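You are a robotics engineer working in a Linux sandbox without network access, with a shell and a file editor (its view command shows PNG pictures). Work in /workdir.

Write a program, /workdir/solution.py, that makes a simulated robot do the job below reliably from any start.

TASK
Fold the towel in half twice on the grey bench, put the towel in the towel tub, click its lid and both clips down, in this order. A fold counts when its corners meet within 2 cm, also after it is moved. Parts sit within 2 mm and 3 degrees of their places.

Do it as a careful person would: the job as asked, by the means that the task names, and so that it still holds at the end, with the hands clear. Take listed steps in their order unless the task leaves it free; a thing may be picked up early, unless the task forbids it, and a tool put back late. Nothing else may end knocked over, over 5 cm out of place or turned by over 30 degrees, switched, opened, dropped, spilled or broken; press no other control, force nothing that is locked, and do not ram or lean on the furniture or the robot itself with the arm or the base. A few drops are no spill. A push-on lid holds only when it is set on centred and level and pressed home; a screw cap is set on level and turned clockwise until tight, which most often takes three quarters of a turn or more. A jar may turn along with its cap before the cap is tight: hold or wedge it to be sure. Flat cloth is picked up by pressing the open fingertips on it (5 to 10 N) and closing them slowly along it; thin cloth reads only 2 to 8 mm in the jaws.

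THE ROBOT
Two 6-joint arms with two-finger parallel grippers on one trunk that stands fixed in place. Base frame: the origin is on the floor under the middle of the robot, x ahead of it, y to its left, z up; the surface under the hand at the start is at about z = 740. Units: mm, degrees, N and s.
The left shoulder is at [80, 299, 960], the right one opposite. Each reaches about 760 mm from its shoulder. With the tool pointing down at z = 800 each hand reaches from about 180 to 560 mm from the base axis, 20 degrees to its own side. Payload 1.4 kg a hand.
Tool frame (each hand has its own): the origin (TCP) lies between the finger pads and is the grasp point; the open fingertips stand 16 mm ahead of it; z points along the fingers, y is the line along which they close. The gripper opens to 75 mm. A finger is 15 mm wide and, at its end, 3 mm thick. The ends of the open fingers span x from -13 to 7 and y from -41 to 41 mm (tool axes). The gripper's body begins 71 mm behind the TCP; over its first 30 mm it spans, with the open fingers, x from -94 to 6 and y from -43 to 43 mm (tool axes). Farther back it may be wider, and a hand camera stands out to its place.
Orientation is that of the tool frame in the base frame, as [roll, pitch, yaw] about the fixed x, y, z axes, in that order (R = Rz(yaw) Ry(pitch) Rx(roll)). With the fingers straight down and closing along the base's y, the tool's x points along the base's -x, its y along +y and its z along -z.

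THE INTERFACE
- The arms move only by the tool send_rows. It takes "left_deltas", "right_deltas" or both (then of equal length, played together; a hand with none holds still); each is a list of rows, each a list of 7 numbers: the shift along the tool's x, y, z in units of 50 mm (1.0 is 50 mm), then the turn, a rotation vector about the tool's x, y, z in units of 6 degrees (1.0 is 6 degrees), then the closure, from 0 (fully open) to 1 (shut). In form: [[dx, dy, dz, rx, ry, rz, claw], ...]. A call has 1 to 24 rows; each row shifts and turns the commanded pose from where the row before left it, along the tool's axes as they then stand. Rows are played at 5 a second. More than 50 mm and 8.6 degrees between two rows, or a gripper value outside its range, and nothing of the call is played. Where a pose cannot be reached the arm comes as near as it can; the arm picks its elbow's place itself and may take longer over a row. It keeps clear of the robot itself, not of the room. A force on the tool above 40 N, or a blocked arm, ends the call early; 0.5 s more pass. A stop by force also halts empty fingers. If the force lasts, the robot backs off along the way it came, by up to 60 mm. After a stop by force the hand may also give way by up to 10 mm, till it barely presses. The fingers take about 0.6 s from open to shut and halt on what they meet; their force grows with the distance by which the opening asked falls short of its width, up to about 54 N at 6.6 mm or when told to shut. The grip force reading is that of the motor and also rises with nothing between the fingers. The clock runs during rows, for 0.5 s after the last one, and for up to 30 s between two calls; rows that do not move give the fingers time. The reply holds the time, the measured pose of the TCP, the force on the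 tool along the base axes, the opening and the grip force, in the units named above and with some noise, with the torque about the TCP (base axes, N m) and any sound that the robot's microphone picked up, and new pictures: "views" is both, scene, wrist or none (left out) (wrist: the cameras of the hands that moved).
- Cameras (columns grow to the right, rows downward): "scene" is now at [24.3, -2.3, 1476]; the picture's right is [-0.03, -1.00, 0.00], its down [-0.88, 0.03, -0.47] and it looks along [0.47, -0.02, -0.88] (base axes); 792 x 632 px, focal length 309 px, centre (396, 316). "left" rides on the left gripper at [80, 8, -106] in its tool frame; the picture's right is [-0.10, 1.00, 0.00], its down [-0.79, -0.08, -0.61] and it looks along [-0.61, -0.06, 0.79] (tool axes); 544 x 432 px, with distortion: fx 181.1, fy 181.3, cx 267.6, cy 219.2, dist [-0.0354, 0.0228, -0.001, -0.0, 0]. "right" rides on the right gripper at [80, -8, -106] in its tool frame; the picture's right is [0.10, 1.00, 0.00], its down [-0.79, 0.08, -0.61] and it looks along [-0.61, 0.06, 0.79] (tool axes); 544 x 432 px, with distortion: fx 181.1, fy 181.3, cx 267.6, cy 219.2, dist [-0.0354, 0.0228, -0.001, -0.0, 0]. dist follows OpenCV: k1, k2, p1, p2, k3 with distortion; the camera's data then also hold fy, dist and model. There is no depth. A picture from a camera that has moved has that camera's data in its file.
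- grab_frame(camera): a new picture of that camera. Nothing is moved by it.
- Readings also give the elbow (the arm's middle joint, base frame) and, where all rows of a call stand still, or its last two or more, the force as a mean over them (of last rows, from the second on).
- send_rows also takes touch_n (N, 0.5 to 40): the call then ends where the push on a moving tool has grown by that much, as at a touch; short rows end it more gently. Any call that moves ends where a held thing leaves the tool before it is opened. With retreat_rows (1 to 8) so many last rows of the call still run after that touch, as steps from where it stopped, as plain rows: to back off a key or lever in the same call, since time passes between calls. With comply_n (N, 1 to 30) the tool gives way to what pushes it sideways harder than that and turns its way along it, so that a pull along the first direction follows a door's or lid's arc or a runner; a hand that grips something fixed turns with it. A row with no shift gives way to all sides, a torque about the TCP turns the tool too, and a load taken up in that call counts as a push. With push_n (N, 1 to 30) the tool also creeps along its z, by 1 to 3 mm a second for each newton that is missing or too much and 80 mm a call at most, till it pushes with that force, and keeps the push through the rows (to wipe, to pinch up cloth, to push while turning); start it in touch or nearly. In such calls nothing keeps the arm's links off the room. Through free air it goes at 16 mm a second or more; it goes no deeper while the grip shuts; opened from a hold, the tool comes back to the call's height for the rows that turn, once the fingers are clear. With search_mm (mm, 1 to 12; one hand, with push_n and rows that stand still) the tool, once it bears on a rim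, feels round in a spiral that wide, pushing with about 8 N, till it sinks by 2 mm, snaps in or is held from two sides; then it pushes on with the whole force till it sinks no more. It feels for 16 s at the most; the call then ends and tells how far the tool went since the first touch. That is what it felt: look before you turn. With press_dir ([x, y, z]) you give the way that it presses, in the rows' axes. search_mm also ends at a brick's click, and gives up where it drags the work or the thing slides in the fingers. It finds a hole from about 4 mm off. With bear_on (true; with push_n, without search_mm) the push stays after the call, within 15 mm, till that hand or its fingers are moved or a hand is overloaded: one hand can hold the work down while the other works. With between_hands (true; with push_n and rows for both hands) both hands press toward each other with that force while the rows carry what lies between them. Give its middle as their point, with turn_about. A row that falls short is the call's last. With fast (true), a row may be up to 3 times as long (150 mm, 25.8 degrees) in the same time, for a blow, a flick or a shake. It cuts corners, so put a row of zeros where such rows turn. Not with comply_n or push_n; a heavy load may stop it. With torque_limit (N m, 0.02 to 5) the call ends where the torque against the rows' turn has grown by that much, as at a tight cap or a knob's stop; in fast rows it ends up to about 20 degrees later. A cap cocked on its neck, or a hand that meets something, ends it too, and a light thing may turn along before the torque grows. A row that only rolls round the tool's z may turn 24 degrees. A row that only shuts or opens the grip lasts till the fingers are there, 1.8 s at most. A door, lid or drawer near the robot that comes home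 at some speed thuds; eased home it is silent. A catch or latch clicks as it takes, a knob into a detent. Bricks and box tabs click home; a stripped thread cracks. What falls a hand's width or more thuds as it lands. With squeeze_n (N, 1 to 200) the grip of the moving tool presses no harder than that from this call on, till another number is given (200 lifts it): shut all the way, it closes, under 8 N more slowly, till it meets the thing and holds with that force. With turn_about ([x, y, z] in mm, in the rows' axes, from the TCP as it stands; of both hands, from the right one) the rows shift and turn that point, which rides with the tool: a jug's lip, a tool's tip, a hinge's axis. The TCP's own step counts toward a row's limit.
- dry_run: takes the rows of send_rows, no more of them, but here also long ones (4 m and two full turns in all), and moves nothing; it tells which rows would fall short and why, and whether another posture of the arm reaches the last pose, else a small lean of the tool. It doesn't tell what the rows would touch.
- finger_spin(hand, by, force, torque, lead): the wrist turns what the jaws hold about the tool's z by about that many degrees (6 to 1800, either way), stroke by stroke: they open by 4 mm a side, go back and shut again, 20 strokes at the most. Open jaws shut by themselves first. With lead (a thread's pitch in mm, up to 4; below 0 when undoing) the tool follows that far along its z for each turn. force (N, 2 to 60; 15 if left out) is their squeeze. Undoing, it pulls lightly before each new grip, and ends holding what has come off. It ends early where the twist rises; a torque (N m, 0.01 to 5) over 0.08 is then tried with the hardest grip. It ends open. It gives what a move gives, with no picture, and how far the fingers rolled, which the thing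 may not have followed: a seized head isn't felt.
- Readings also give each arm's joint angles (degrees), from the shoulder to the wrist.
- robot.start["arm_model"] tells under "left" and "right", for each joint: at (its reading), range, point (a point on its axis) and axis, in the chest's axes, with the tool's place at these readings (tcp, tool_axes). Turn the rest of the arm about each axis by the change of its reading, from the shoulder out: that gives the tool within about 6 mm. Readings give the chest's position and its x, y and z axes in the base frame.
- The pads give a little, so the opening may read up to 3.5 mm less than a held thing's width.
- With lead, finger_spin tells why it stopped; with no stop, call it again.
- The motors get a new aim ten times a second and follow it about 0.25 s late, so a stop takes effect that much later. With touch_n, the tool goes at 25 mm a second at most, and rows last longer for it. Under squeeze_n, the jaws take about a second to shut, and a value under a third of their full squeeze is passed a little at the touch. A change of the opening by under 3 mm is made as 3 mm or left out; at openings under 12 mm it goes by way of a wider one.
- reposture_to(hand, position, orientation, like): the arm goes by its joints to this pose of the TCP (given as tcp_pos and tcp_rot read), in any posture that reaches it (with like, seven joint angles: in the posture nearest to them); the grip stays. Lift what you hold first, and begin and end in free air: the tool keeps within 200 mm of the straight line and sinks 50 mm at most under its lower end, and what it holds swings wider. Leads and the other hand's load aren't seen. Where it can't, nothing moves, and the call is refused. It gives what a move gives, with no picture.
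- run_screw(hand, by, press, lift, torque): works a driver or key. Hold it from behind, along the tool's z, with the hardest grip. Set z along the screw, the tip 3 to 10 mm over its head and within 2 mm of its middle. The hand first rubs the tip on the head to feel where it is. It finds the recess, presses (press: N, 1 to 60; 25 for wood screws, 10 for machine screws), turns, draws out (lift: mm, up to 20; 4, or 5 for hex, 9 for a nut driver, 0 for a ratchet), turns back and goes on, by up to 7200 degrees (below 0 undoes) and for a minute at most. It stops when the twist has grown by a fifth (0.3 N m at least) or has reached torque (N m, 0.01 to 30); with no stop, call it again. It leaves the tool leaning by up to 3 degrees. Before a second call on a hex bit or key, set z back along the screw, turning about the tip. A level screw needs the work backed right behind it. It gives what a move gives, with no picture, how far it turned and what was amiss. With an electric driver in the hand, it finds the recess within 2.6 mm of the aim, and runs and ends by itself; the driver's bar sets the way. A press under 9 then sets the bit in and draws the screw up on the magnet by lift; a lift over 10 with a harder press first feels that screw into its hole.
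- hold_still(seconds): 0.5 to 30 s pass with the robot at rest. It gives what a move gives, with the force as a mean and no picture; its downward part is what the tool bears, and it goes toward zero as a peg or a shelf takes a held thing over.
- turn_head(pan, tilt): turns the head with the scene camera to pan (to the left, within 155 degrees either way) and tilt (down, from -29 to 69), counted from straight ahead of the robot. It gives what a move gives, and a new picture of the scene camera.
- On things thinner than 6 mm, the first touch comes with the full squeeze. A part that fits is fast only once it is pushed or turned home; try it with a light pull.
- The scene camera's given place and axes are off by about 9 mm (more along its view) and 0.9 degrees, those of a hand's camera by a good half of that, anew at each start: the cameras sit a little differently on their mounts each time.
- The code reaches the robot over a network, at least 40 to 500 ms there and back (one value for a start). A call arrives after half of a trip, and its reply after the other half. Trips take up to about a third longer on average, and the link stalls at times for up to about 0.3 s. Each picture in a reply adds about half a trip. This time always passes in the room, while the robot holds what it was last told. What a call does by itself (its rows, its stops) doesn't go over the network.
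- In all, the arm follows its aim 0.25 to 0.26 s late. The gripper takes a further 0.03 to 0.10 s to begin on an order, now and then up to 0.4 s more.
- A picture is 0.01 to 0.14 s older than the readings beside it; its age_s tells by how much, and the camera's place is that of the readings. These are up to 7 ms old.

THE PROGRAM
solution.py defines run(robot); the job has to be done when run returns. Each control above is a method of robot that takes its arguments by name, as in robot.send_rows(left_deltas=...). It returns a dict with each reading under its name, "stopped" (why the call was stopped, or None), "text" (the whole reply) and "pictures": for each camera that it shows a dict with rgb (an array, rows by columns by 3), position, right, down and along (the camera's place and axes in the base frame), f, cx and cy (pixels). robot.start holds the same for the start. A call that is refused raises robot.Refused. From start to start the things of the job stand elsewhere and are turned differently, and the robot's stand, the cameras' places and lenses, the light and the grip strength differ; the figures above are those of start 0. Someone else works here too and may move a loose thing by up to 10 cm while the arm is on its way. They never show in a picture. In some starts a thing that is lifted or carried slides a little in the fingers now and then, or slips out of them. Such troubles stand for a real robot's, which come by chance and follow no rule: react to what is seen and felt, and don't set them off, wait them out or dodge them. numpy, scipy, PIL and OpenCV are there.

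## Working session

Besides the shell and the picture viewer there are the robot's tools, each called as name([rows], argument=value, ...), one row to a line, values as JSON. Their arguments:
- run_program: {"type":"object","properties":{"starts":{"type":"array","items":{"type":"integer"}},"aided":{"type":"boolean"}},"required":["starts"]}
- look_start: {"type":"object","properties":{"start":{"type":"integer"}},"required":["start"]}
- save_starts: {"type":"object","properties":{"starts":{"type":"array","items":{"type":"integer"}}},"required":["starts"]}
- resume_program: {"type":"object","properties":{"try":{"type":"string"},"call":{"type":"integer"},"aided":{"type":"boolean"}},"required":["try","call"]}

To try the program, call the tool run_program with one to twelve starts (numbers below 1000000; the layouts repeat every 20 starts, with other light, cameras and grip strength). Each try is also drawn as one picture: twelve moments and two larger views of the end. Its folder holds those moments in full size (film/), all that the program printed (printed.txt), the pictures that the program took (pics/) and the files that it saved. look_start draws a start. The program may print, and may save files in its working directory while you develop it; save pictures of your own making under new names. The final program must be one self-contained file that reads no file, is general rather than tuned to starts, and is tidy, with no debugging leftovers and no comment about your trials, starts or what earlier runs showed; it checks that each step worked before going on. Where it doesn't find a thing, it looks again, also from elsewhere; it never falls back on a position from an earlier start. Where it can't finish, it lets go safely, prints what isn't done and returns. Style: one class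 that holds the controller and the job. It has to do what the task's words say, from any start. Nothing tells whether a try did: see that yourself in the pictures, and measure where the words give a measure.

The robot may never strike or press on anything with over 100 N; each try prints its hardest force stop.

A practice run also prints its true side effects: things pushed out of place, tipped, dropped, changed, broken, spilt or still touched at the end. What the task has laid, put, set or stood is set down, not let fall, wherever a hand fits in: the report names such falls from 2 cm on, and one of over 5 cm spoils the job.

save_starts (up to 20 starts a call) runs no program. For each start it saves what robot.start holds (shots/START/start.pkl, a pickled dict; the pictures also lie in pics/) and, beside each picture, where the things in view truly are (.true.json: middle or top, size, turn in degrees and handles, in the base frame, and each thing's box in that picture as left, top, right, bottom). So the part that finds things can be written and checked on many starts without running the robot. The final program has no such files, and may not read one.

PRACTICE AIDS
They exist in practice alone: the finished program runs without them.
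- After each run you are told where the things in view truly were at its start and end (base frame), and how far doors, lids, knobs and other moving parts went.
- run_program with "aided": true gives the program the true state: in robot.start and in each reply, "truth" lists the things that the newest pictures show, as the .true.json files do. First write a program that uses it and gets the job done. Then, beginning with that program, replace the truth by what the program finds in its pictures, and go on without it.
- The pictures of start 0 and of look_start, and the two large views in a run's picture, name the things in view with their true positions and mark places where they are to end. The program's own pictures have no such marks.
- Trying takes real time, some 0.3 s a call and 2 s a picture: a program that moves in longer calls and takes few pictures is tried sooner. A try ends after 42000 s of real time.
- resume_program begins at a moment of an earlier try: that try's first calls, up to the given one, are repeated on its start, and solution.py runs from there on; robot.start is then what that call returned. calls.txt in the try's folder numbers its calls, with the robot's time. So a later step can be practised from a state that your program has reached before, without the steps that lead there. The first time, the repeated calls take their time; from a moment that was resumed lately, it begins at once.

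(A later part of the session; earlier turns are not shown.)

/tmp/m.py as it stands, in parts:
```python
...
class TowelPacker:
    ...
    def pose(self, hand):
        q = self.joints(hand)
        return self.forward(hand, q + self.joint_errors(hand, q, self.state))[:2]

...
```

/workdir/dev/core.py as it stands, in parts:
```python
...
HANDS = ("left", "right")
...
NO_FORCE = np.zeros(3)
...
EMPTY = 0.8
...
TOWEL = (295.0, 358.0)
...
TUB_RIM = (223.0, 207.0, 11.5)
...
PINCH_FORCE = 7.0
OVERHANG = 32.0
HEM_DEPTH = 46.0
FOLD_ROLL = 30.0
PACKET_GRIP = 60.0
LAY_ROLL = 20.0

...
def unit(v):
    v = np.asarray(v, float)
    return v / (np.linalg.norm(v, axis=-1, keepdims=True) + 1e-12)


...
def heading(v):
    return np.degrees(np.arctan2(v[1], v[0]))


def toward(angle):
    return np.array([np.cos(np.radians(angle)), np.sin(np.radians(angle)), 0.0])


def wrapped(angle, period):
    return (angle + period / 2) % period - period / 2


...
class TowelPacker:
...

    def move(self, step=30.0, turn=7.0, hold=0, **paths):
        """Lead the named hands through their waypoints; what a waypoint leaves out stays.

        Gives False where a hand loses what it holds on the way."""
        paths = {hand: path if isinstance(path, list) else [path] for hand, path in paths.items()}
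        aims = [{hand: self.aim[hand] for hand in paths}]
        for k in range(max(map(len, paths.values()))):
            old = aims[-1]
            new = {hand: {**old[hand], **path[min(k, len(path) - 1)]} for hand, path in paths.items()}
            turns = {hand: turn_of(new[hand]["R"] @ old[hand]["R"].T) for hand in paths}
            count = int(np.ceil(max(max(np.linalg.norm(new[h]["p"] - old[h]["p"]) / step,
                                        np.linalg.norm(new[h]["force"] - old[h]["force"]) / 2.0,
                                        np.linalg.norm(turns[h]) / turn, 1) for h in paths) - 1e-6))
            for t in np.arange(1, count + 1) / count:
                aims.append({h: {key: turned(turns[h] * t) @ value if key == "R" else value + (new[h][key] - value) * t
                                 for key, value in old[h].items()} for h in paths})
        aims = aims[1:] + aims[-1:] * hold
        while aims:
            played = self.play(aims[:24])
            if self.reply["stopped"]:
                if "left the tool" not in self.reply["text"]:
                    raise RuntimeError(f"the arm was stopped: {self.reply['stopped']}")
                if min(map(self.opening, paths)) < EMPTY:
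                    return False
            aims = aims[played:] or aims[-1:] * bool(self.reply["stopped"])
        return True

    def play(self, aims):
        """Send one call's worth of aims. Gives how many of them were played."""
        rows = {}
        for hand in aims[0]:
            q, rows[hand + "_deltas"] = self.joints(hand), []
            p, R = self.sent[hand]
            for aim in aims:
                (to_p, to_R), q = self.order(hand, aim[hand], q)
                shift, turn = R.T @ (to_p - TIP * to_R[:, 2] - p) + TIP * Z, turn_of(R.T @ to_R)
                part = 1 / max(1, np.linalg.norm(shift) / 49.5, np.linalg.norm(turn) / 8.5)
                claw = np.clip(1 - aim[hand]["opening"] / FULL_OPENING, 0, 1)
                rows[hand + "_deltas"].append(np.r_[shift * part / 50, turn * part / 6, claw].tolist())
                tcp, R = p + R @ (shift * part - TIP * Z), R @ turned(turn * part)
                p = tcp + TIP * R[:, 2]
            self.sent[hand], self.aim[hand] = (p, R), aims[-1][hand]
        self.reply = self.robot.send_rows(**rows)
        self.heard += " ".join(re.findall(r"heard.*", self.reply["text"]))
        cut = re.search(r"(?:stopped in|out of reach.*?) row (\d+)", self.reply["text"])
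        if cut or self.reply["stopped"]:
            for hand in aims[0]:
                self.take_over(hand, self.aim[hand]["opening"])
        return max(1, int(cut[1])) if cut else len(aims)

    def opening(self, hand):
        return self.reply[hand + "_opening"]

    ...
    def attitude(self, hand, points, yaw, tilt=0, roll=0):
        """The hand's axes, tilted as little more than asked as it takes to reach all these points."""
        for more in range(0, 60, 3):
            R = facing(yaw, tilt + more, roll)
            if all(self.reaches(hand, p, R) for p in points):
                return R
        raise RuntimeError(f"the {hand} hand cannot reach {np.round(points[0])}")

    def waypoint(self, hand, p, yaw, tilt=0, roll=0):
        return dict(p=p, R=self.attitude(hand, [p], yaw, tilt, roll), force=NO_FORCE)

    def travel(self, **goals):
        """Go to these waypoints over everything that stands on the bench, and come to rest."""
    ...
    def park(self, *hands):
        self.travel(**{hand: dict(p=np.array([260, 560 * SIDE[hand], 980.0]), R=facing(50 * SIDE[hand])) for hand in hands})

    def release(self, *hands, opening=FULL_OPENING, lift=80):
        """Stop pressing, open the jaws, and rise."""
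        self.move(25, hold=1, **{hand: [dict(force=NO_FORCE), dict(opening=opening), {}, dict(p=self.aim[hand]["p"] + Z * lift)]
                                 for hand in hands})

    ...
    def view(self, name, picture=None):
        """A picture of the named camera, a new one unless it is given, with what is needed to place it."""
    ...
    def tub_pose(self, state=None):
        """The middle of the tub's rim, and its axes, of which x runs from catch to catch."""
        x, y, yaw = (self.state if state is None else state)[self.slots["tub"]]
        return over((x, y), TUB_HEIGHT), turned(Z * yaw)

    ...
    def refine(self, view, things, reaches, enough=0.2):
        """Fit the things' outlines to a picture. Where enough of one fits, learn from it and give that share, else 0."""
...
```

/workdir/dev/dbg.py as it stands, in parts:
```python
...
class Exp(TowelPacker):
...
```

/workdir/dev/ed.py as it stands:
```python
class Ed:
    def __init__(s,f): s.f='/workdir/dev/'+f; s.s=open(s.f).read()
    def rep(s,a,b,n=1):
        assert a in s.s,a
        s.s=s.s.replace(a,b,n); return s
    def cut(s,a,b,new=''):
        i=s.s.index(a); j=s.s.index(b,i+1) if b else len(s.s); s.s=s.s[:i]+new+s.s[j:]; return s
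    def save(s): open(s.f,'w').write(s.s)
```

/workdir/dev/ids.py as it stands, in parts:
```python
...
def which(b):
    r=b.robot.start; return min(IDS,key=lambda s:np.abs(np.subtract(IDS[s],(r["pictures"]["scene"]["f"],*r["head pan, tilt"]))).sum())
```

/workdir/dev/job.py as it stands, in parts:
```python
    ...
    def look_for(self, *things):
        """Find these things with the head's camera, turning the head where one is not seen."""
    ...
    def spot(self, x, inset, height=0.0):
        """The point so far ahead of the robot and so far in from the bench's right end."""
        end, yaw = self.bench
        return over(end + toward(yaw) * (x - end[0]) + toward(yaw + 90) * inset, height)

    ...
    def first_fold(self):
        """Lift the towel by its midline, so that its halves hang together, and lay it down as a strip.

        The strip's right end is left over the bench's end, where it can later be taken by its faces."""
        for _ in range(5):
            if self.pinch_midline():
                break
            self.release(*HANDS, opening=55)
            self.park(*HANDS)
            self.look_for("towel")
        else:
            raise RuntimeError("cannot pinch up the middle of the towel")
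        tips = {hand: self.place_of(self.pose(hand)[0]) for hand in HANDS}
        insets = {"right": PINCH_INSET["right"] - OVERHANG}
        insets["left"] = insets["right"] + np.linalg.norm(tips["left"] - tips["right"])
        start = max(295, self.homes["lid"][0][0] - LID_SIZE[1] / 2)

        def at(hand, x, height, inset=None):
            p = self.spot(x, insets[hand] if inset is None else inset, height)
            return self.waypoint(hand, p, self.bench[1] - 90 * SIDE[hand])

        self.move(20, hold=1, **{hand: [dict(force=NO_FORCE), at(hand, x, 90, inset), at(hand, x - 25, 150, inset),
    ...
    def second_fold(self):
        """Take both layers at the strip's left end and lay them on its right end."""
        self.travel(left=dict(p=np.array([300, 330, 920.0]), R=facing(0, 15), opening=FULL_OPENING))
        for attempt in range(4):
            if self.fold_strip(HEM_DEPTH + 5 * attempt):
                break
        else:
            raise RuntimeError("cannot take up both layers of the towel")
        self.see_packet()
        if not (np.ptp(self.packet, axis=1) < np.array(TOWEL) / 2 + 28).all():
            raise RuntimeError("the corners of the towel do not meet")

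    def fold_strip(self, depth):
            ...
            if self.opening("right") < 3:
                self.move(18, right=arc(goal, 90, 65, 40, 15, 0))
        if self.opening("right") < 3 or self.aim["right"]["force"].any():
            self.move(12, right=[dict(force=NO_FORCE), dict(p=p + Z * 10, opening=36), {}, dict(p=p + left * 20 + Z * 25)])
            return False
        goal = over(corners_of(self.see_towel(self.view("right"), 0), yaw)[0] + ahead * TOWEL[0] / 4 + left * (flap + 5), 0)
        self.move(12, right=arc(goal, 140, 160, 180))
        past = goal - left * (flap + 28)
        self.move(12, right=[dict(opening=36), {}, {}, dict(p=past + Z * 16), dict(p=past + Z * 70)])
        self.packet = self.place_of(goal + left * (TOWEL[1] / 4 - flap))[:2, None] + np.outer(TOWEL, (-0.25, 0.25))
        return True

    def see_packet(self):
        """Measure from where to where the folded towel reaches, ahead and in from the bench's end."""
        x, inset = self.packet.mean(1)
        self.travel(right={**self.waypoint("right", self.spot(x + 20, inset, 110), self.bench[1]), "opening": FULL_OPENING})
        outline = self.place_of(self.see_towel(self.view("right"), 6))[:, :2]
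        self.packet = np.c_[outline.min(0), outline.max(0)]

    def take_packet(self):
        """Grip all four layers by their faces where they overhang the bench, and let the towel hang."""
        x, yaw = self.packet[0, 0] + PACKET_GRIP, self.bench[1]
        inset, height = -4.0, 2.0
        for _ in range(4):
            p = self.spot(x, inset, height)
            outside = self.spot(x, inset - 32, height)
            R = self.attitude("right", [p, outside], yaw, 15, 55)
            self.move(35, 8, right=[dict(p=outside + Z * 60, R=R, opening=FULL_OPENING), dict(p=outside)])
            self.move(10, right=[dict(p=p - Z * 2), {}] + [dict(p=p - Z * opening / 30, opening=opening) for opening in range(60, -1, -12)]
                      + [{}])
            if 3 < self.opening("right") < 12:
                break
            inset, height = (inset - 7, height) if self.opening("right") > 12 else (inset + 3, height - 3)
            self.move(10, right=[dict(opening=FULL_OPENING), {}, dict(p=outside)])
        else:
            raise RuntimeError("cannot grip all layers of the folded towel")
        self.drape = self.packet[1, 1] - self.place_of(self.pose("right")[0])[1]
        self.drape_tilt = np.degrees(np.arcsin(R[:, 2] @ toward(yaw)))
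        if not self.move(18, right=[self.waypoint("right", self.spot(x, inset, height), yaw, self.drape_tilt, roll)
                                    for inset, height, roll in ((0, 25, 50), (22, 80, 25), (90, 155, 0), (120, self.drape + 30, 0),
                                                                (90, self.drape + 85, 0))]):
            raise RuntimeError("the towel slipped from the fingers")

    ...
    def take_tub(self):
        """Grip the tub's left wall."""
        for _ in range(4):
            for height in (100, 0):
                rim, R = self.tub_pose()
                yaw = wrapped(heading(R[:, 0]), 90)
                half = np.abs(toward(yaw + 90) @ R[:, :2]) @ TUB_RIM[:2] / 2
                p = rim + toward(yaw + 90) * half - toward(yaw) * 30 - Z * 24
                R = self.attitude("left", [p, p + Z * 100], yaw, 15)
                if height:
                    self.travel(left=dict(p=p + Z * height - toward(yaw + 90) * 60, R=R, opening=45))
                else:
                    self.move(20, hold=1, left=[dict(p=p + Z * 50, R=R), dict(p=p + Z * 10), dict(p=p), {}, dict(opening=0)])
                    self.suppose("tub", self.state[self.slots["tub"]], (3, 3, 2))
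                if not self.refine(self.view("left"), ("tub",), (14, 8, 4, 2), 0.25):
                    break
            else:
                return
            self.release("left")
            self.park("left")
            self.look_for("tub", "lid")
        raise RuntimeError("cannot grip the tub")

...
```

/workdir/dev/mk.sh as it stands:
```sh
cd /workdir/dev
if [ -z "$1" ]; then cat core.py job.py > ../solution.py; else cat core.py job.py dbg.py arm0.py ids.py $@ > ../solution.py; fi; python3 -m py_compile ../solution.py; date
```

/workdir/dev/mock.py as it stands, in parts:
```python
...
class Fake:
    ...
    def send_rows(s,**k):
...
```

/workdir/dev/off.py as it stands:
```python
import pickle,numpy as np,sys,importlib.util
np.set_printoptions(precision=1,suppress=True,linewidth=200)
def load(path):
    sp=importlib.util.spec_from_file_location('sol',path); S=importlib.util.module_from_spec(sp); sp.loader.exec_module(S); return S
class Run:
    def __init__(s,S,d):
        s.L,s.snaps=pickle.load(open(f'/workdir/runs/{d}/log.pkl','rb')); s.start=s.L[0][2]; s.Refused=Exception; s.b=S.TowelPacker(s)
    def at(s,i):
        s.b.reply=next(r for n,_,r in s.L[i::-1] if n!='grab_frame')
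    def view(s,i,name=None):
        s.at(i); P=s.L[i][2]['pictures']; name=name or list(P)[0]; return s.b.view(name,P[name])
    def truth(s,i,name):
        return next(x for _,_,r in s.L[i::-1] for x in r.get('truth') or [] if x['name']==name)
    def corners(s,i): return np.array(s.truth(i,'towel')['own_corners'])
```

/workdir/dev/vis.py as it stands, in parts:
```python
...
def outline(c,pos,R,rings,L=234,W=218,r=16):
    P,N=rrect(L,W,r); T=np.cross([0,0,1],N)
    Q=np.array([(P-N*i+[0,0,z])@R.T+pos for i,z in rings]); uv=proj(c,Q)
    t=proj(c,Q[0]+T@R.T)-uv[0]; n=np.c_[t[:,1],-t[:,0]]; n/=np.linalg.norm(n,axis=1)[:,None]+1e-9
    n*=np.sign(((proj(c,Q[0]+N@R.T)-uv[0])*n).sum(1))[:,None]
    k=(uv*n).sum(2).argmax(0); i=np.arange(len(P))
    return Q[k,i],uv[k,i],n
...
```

View /workdir/pics/z.png

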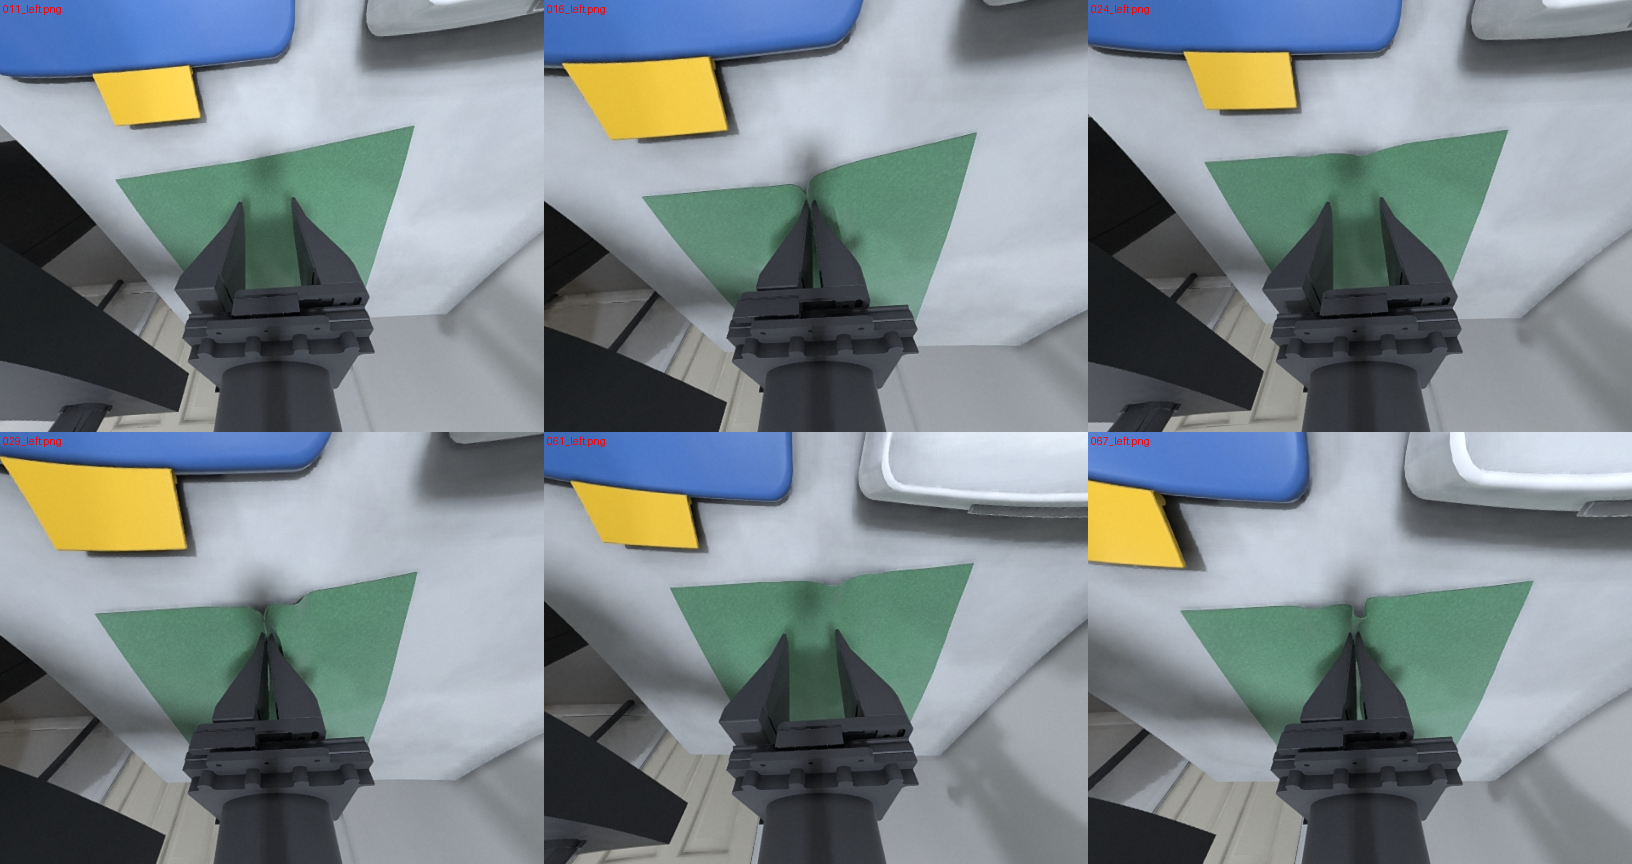

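```bash
cd /workdir/dev; cp core.py core_013.py; cp job.py job_013.py; python3 - <<'E'
from ed import Ed
c=Ed('core.py')
c.rep("OVERHANG = 32.0\n","STRIP_INSET = 5.0\n")
c.rep("PACKET_GRIP = 60.0\n","SLIDE_FORCE = 4.0\nOVERHANG = 18.0\nPACKET_GRIP = 60.0\nPACKET_SQUEEZE = 200\nSWEEP = (0, 16, 30)\n")
c.rep("def move(self, step=30.0, turn=7.0, hold=0, **paths):","def move(self, step=30.0, turn=7.0, hold=0, squeeze=None, **paths):")
c.rep("played = self.play(aims[:24])","played = self.play(aims[:24], dict(squeeze_n=squeeze) if squeeze else {})")
c.rep("def play(self, aims):","def play(self, aims, options):")
c.rep("self.robot.send_rows(**rows)","self.robot.send_rows(**rows, **options)")
c.save()
j=Ed('job.py')
j.rep('''lay it down as a strip.

        The strip's right end is left over the bench's end, where it can later be taken by its faces."""''','''lay it down as a strip."""''')
j.rep('''            self.release(*HANDS, opening=55)
''','''            self.move(**{hand: [dict(opening=opening) for opening in (15, 30, 45, 60, 60)] for hand in HANDS})
            self.release(*HANDS, opening=60)
''')
j.rep('PINCH_INSET["right"] - OVERHANG','PINCH_INSET["right"] + STRIP_INSET')
j.rep('''        self.move(12, right=[dict(opening=36), {}, {}, dict(p=past + Z * 16), dict(p=past + Z * 70)])''',
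'''        self.move(12, right=[dict(p=goal + Z * (11 + SWEEP[0]), opening=36), {}, {},
                             self.waypoint("right", past + Z * SWEEP[1], yaw, 0, SWEEP[2]), dict(p=past + Z * 70)])''')
j.rep('''        if not (np.ptp(self.packet, axis=1) < np.array(TOWEL) / 2 + 28).all():
            raise RuntimeError("the corners of the towel do not meet")
''','''        self.slide_packet()
''')
j.rep('''        self.packet = np.c_[outline.min(0), outline.max(0)]
''','''        self.packet = np.c_[outline.min(0), outline.max(0)]
        if not (np.abs(np.ptp(self.packet, axis=1) - np.array(TOWEL) / 2) < 28).all():
            raise RuntimeError("the corners of the towel do not meet")

    def slide_packet(self):
        """Slide the folded towel under the fingertips until its hems stand out over the bench's end."""
        for _ in range(3):
            x, hems = self.packet[0].mean(), self.packet[1, 0]
            if abs(hems + OVERHANG) < 4:
                return
            start, end = self.spot(x - 5, hems + 70, 6), self.spot(x - 5, 70 - OVERHANG, 6)
            R = self.attitude("right", [start, end], self.bench[1])
            self.move(20, right=[dict(p=start + Z * 50, R=R), dict(p=start + Z * 15)])
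            self.move(8, right=[dict(p=start), dict(force=-Z * SLIDE_FORCE), dict(force=(unit(end - start) / 2 - Z) * SLIDE_FORCE),
                                dict(p=end), {}, dict(force=NO_FORCE), dict(p=end + Z * 24)])
            self.see_packet()
''')
j.rep('''            self.move(10, right=[dict(p=p - Z * 2), {}] + [dict(p=p - Z * opening / 30, opening=opening) for opening in range(60, -1, -12)]
                      + [{}])
            if 3 < self.opening("right") < 12:''','''            self.move(10, right=[dict(p=p - Z * 2), {}] + [dict(p=p - Z * opening / 30, opening=opening) for opening in (60, 48, 36, 24)])
            self.move(hold=4, squeeze=PACKET_SQUEEZE, right=dict(opening=0))
            if 3 < self.opening("right") < 15:''')
j.rep('if self.opening("right") > 12 else','if self.opening("right") > 15 else')
j.cut('''        for _ in range(4):
            for height in (100, 0):
                rim, R = self.tub_pose()''','''            self.release("left")
            self.park("left")
            self.look_for("tub", "lid")''','''
        def at_wall(height, inward=0):
            rim, R = self.tub_pose()
            yaw = wrapped(heading(R[:, 0]), 90)
            half = np.abs(toward(yaw + 90) @ R[:, :2]) @ TUB_RIM[:2] / 2
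            p = rim + toward(yaw + 90) * half - toward(yaw) * 30 - Z * 24
            return dict(p=p + Z * height - toward(yaw + 90) * inward, R=self.attitude("left", [p, p + Z * 100], yaw, 15))

        for _ in range(4):
            self.travel(left=dict(at_wall(100, 60), opening=45))
            if self.refine(self.view("left"), ("tub",), (14, 8, 4, 2), 0.25):
                self.move(20, hold=1, left=[at_wall(50), at_wall(10), at_wall(0), {}, dict(opening=0)])
                if EMPTY < self.opening("left") < 10:
                    return
''')
j.save()
E
cat > v2.py <<'E'
def variant(b):
    global SLIDE_FORCE,PACKET_SQUEEZE,SWEEP,OVERHANG
    Exp.EXTRA={'take_packet':['right'],'lay_packet':['right'],'fold_strip':['right'],'slide_packet':['right']}
    A,B,C=(0,16,30),(8,20,0),(8,22,15)
    SWEEP,SLIDE_FORCE,PACKET_SQUEEZE,OVERHANG={1:(B,4,5,18),3:(C,2,12,18),4:(A,7,5,18),5:(B,7,200,18),6:(C,4,3,22),8:(A,2,12,22),9:(B,2,5,22),10:(C,7,200,22),11:(B,4,12,18),14:(C,4,5,22)}[which(b)]
    def stop(): raise RuntimeError('enough')
    b.put_lid_on=stop; b.give_up=lambda:0
E
cat mock.py | head -70; sh mk.sh v2.py
```

```text
# kinematic robot + idealised perception: catches logic and reach errors
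import sys,json,os,traceback
from off import *
from scipy.spatial.transform import Rotation as Rot
os.system('cat /workdir/dev/core.py /workdir/dev/job.py > /tmp/m.py'); S=load('/tmp/m.py'); globals().update({k:v for k,v in vars(S).items() if not k.startswith('__')})
S.STIFFNESS=S.STIFFNESS*1e3
def poly(c): return np.concatenate([np.linspace(c[i],c[(i+1)%4],60) for i in range(4)])
class Fake:
    class Refused(Exception): pass
    def __init__(s,n):
        s.start=pickle.load(open(f'/workdir/shots/{n}/start.pkl','rb')); s.r=dict(s.start); s.notes=[]
    def note(s,t):
        f=sys._getframe(1)
        while f.f_code.co_name in('send_rows','play','move','travel'): f=f.f_back
        if not s.notes or s.notes[-1][0]!=(f.f_code.co_name,t[:6]): s.notes.append(((f.f_code.co_name,t[:6]),t))
    def send_rows(s,**k):
        r=dict(s.r); r['text']=''; r['stopped']=None; b=s.b; P={}
        for h in HANDS:
            p=np.array(r[h+'_tcp_pos']); R=Rot.from_euler('xyz',r[h+'_tcp_rot'],degrees=True).as_matrix(); q=np.array(r[h+'_joint angles'])[JOINTS]; P[h]=[]
            for row in k.get(h+'_deltas',[]):
                assert np.isfinite(row).all()
                p=p+R@row[:3]*50; R=R@turned(np.array(row[3:6])*6); r[h+'_opening']=max(b.thick[h],75*(1-row[6])); q0=q; q,e=b.inverse(h,p+16*R[:,2],R,q); n=len(k[h+'_deltas'])
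                if e>1 or q[2]<17 or q[2]>165: s.note(f'reach {h} {p} {q} {e:.0f}')
                if np.abs(q-q0).max()>30: s.note(f'jump {h} {p} {q-q0}')
                t,_,pts,_=b.forward(h,q); ch=[*pts[1:5],t,p+R@[90,0,-115]]; P[h].append(np.concatenate([np.linspace(u,v,5) for u,v in zip(ch,ch[1:])]))
                if min(x[0] for x in ch[2:])<200 and p[2]<900: s.note(f'stand {h} {p}')
            if not P[h]: t,_,pts,_=b.forward(h,q); ch=[*pts[1:5],t,p+R@[90,0,-115]]; P[h]=[np.concatenate([np.linspace(u,v,5) for u,v in zip(ch,ch[1:])])]*24
            r[h+'_tcp_pos']=p.tolist(); r[h+'_tcp_rot']=Rot.from_matrix(R).as_euler('xyz',degrees=True).tolist(); r[h+'_joint angles']=np.insert(q,2,0).tolist()
        d=min(np.linalg.norm(u[:,None]-v,axis=2).min() for u,v in zip(P['left'],P['right']))
        if d<130: s.note(f'arms {d:.0f}')
        if b.aim['left']['force'][2]<-10: r['text']='heard: snap click'
        r['t']+=n*.2+.7; s.r=r; return r
class M(TowelPacker):
    def __init__(s,n):
        f=Fake(n); super().__init__(f); f.b=s; s.thick={'left':2,'right':2}
        T={x['name']:x for x in json.load(open(f'/workdir/shots/{n}/pics/000_scene.true.json'))['things']}
        s.c=np.array(T['towel']['own_corners']); s.ye=T['grey bench']['top'][1]-650; s.wall=T['grey bench']['top'][0]+280
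        s.W={k:[np.array([*T[m]['centre'][:2],740.]),turned(Z*T[m]['yaw'])] for k,m in(('lid','blue tub lid'),('tub','towel tub'))}; s.att={}; s.tub0=s.W['tub']; s.on=False
    def view(s,name,picture=None): return dict(name=name,p=np.zeros(3))
    def sync(s,k):
        p,R=s.W[k]; s.state[s.slots[k]]=(*p[:2],heading(R[:,0])) if k=='tub' else (*(p-Z*740),0,0,heading(R[:,0])); return .5
    def find_lid(s,v,*a): return s.sync('lid')
    def find_tub(s,v): return s.sync('tub')
    def find_towel(s,v): s.tracing=v,0,0; return True
    def refine(s,v,things,*a): [s.sync(k) for k in things if k!='towel']; return .5
    def find_bench_end(s,v,near): s.bench=np.array([400,s.ye,740.]),0.; return True
    def see_towel(s,v,height=2): return poly(s.c)
    def smooth(s,h,m,w,yaw):
        d=super().smooth(h,m,w,yaw); s.c[1]=s.c[0]+s.c[2]-s.c[3]; s.c=s.c+d; return d
    def rect(s,x0,x1,y0,y1): s.c=np.array([(x0,y0,741),(x1,y0,741),(x1,y1,741),(x0,y1,741.)])
    def play(s,aims):
        f=sys._getframe(2); name=f.f_code.co_name; was={h:s.aim[h]['opening'] for h in HANDS}; before=s.pose('right')[0]
        if name=='take_handle': s.thick['left']=15
        n=super().play(aims); tip,R=s.pose('left')
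        for k,(a,A) in s.att.items(): s.W[k]=[tip+R@a,R@A]
        if s.aim['left']['opening']>0: s.att={}
        elif was['left']>0: s.att={k:(R.T@(s.W[k][0]-tip),R.T@s.W[k][1]) for k in {'take_tub':['tub'],'take_handle':['lid']+['tub']*s.on}.get(name,[])}
        if name=='set_lid' and 'snap' in s.heard: s.on=True; s.att['tub']=(R.T@(s.W['tub'][0]-tip),R.T@s.W['tub'][1]); s.robot.note('lid %s %.0f'%(s.W['lid'][0]-s.W['tub'][0],wrapped(heading(s.W['lid'][1][:,0])-heading(s.W['tub'][1][:,0]),180)))
        if was['right']==0 and s.aim['right']['opening']>0:
            x,y,_=before
            if name in('first_fold','lay_strip'): s.rect(x-137,x+11,y-40,y+318); s.thick['right']=4.5
            if name=='fold_strip': s.c[2:,1]-=176
            if name=='lay_packet': x,y,_=s.W['tub'][0]; s.rect(x-70,x+70,y-70,y+70); s.robot.note('T*%s tilt %.0f/%.0f'%(s.W['tub'][0][:2].round(),s.drape_tilt,np.degrees(np.arcsin(-s.aim['right']['R'][2,0]))))
        return n
for n in map(int,sys.argv[1:]) if sys.argv[1:] else range(20):
    S.print=lambda *a:a[0].startswith('The towel lies') or print(*a)
    b=M(n)
    try: b.run()
    except Exception: print(traceback.format_exc()); break
    print(n,'t%.0f'%b.reply['t'],'home',(b.W['tub'][0]-b.tub0[0])[:2].round(),'%.0f'%wrapped(heading(b.W['tub'][1][:,0])-heading(b.tub0[1][:,0]),360),[k[0]+': '+t for k,t in b.robot.notes])
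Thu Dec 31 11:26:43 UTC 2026
```

```bash
cd /workdir/dev; python3 - <<'E'
from ed import Ed
m=Ed('mock.py')
m.rep("def play(s,aims):","def play(s,aims,o):").rep("super().play(aims);","super().play(aims,o);")
m.rep("        return n\n","        if name=='slide_packet' and any(a['right']['force'].any() for a in aims): s.c[:,1]+=s.pose('right')[0][1]-before[1]\n        return n\n").save()
E
python3 mock.py 1 3 8 9 | cut -c1-300
```

```text
1 t195 home [-10.   0.] -0 ['lay_packet: T*[380. -40.] tilt 15/14', 'set_lid: lid [  0.  -0. -51.] 0']
3 t198 home [-11.   0.] 0 ['lay_packet: T*[ 399. -138.] tilt 15/14', 'set_lid: lid [ -0.   0. -51.] 0']
8 t204 home [-10.  -0.] 0 ['lay_packet: T*[380. -73.] tilt 15/14', 'set_lid: lid [ -0.   0. -51.] -0']
9 t200 home [-14.  -0.] 0 ['lay_packet: T*[394. -30.] tilt 15/14', 'set_lid: lid [ -0.   0. -51.] 0']
```

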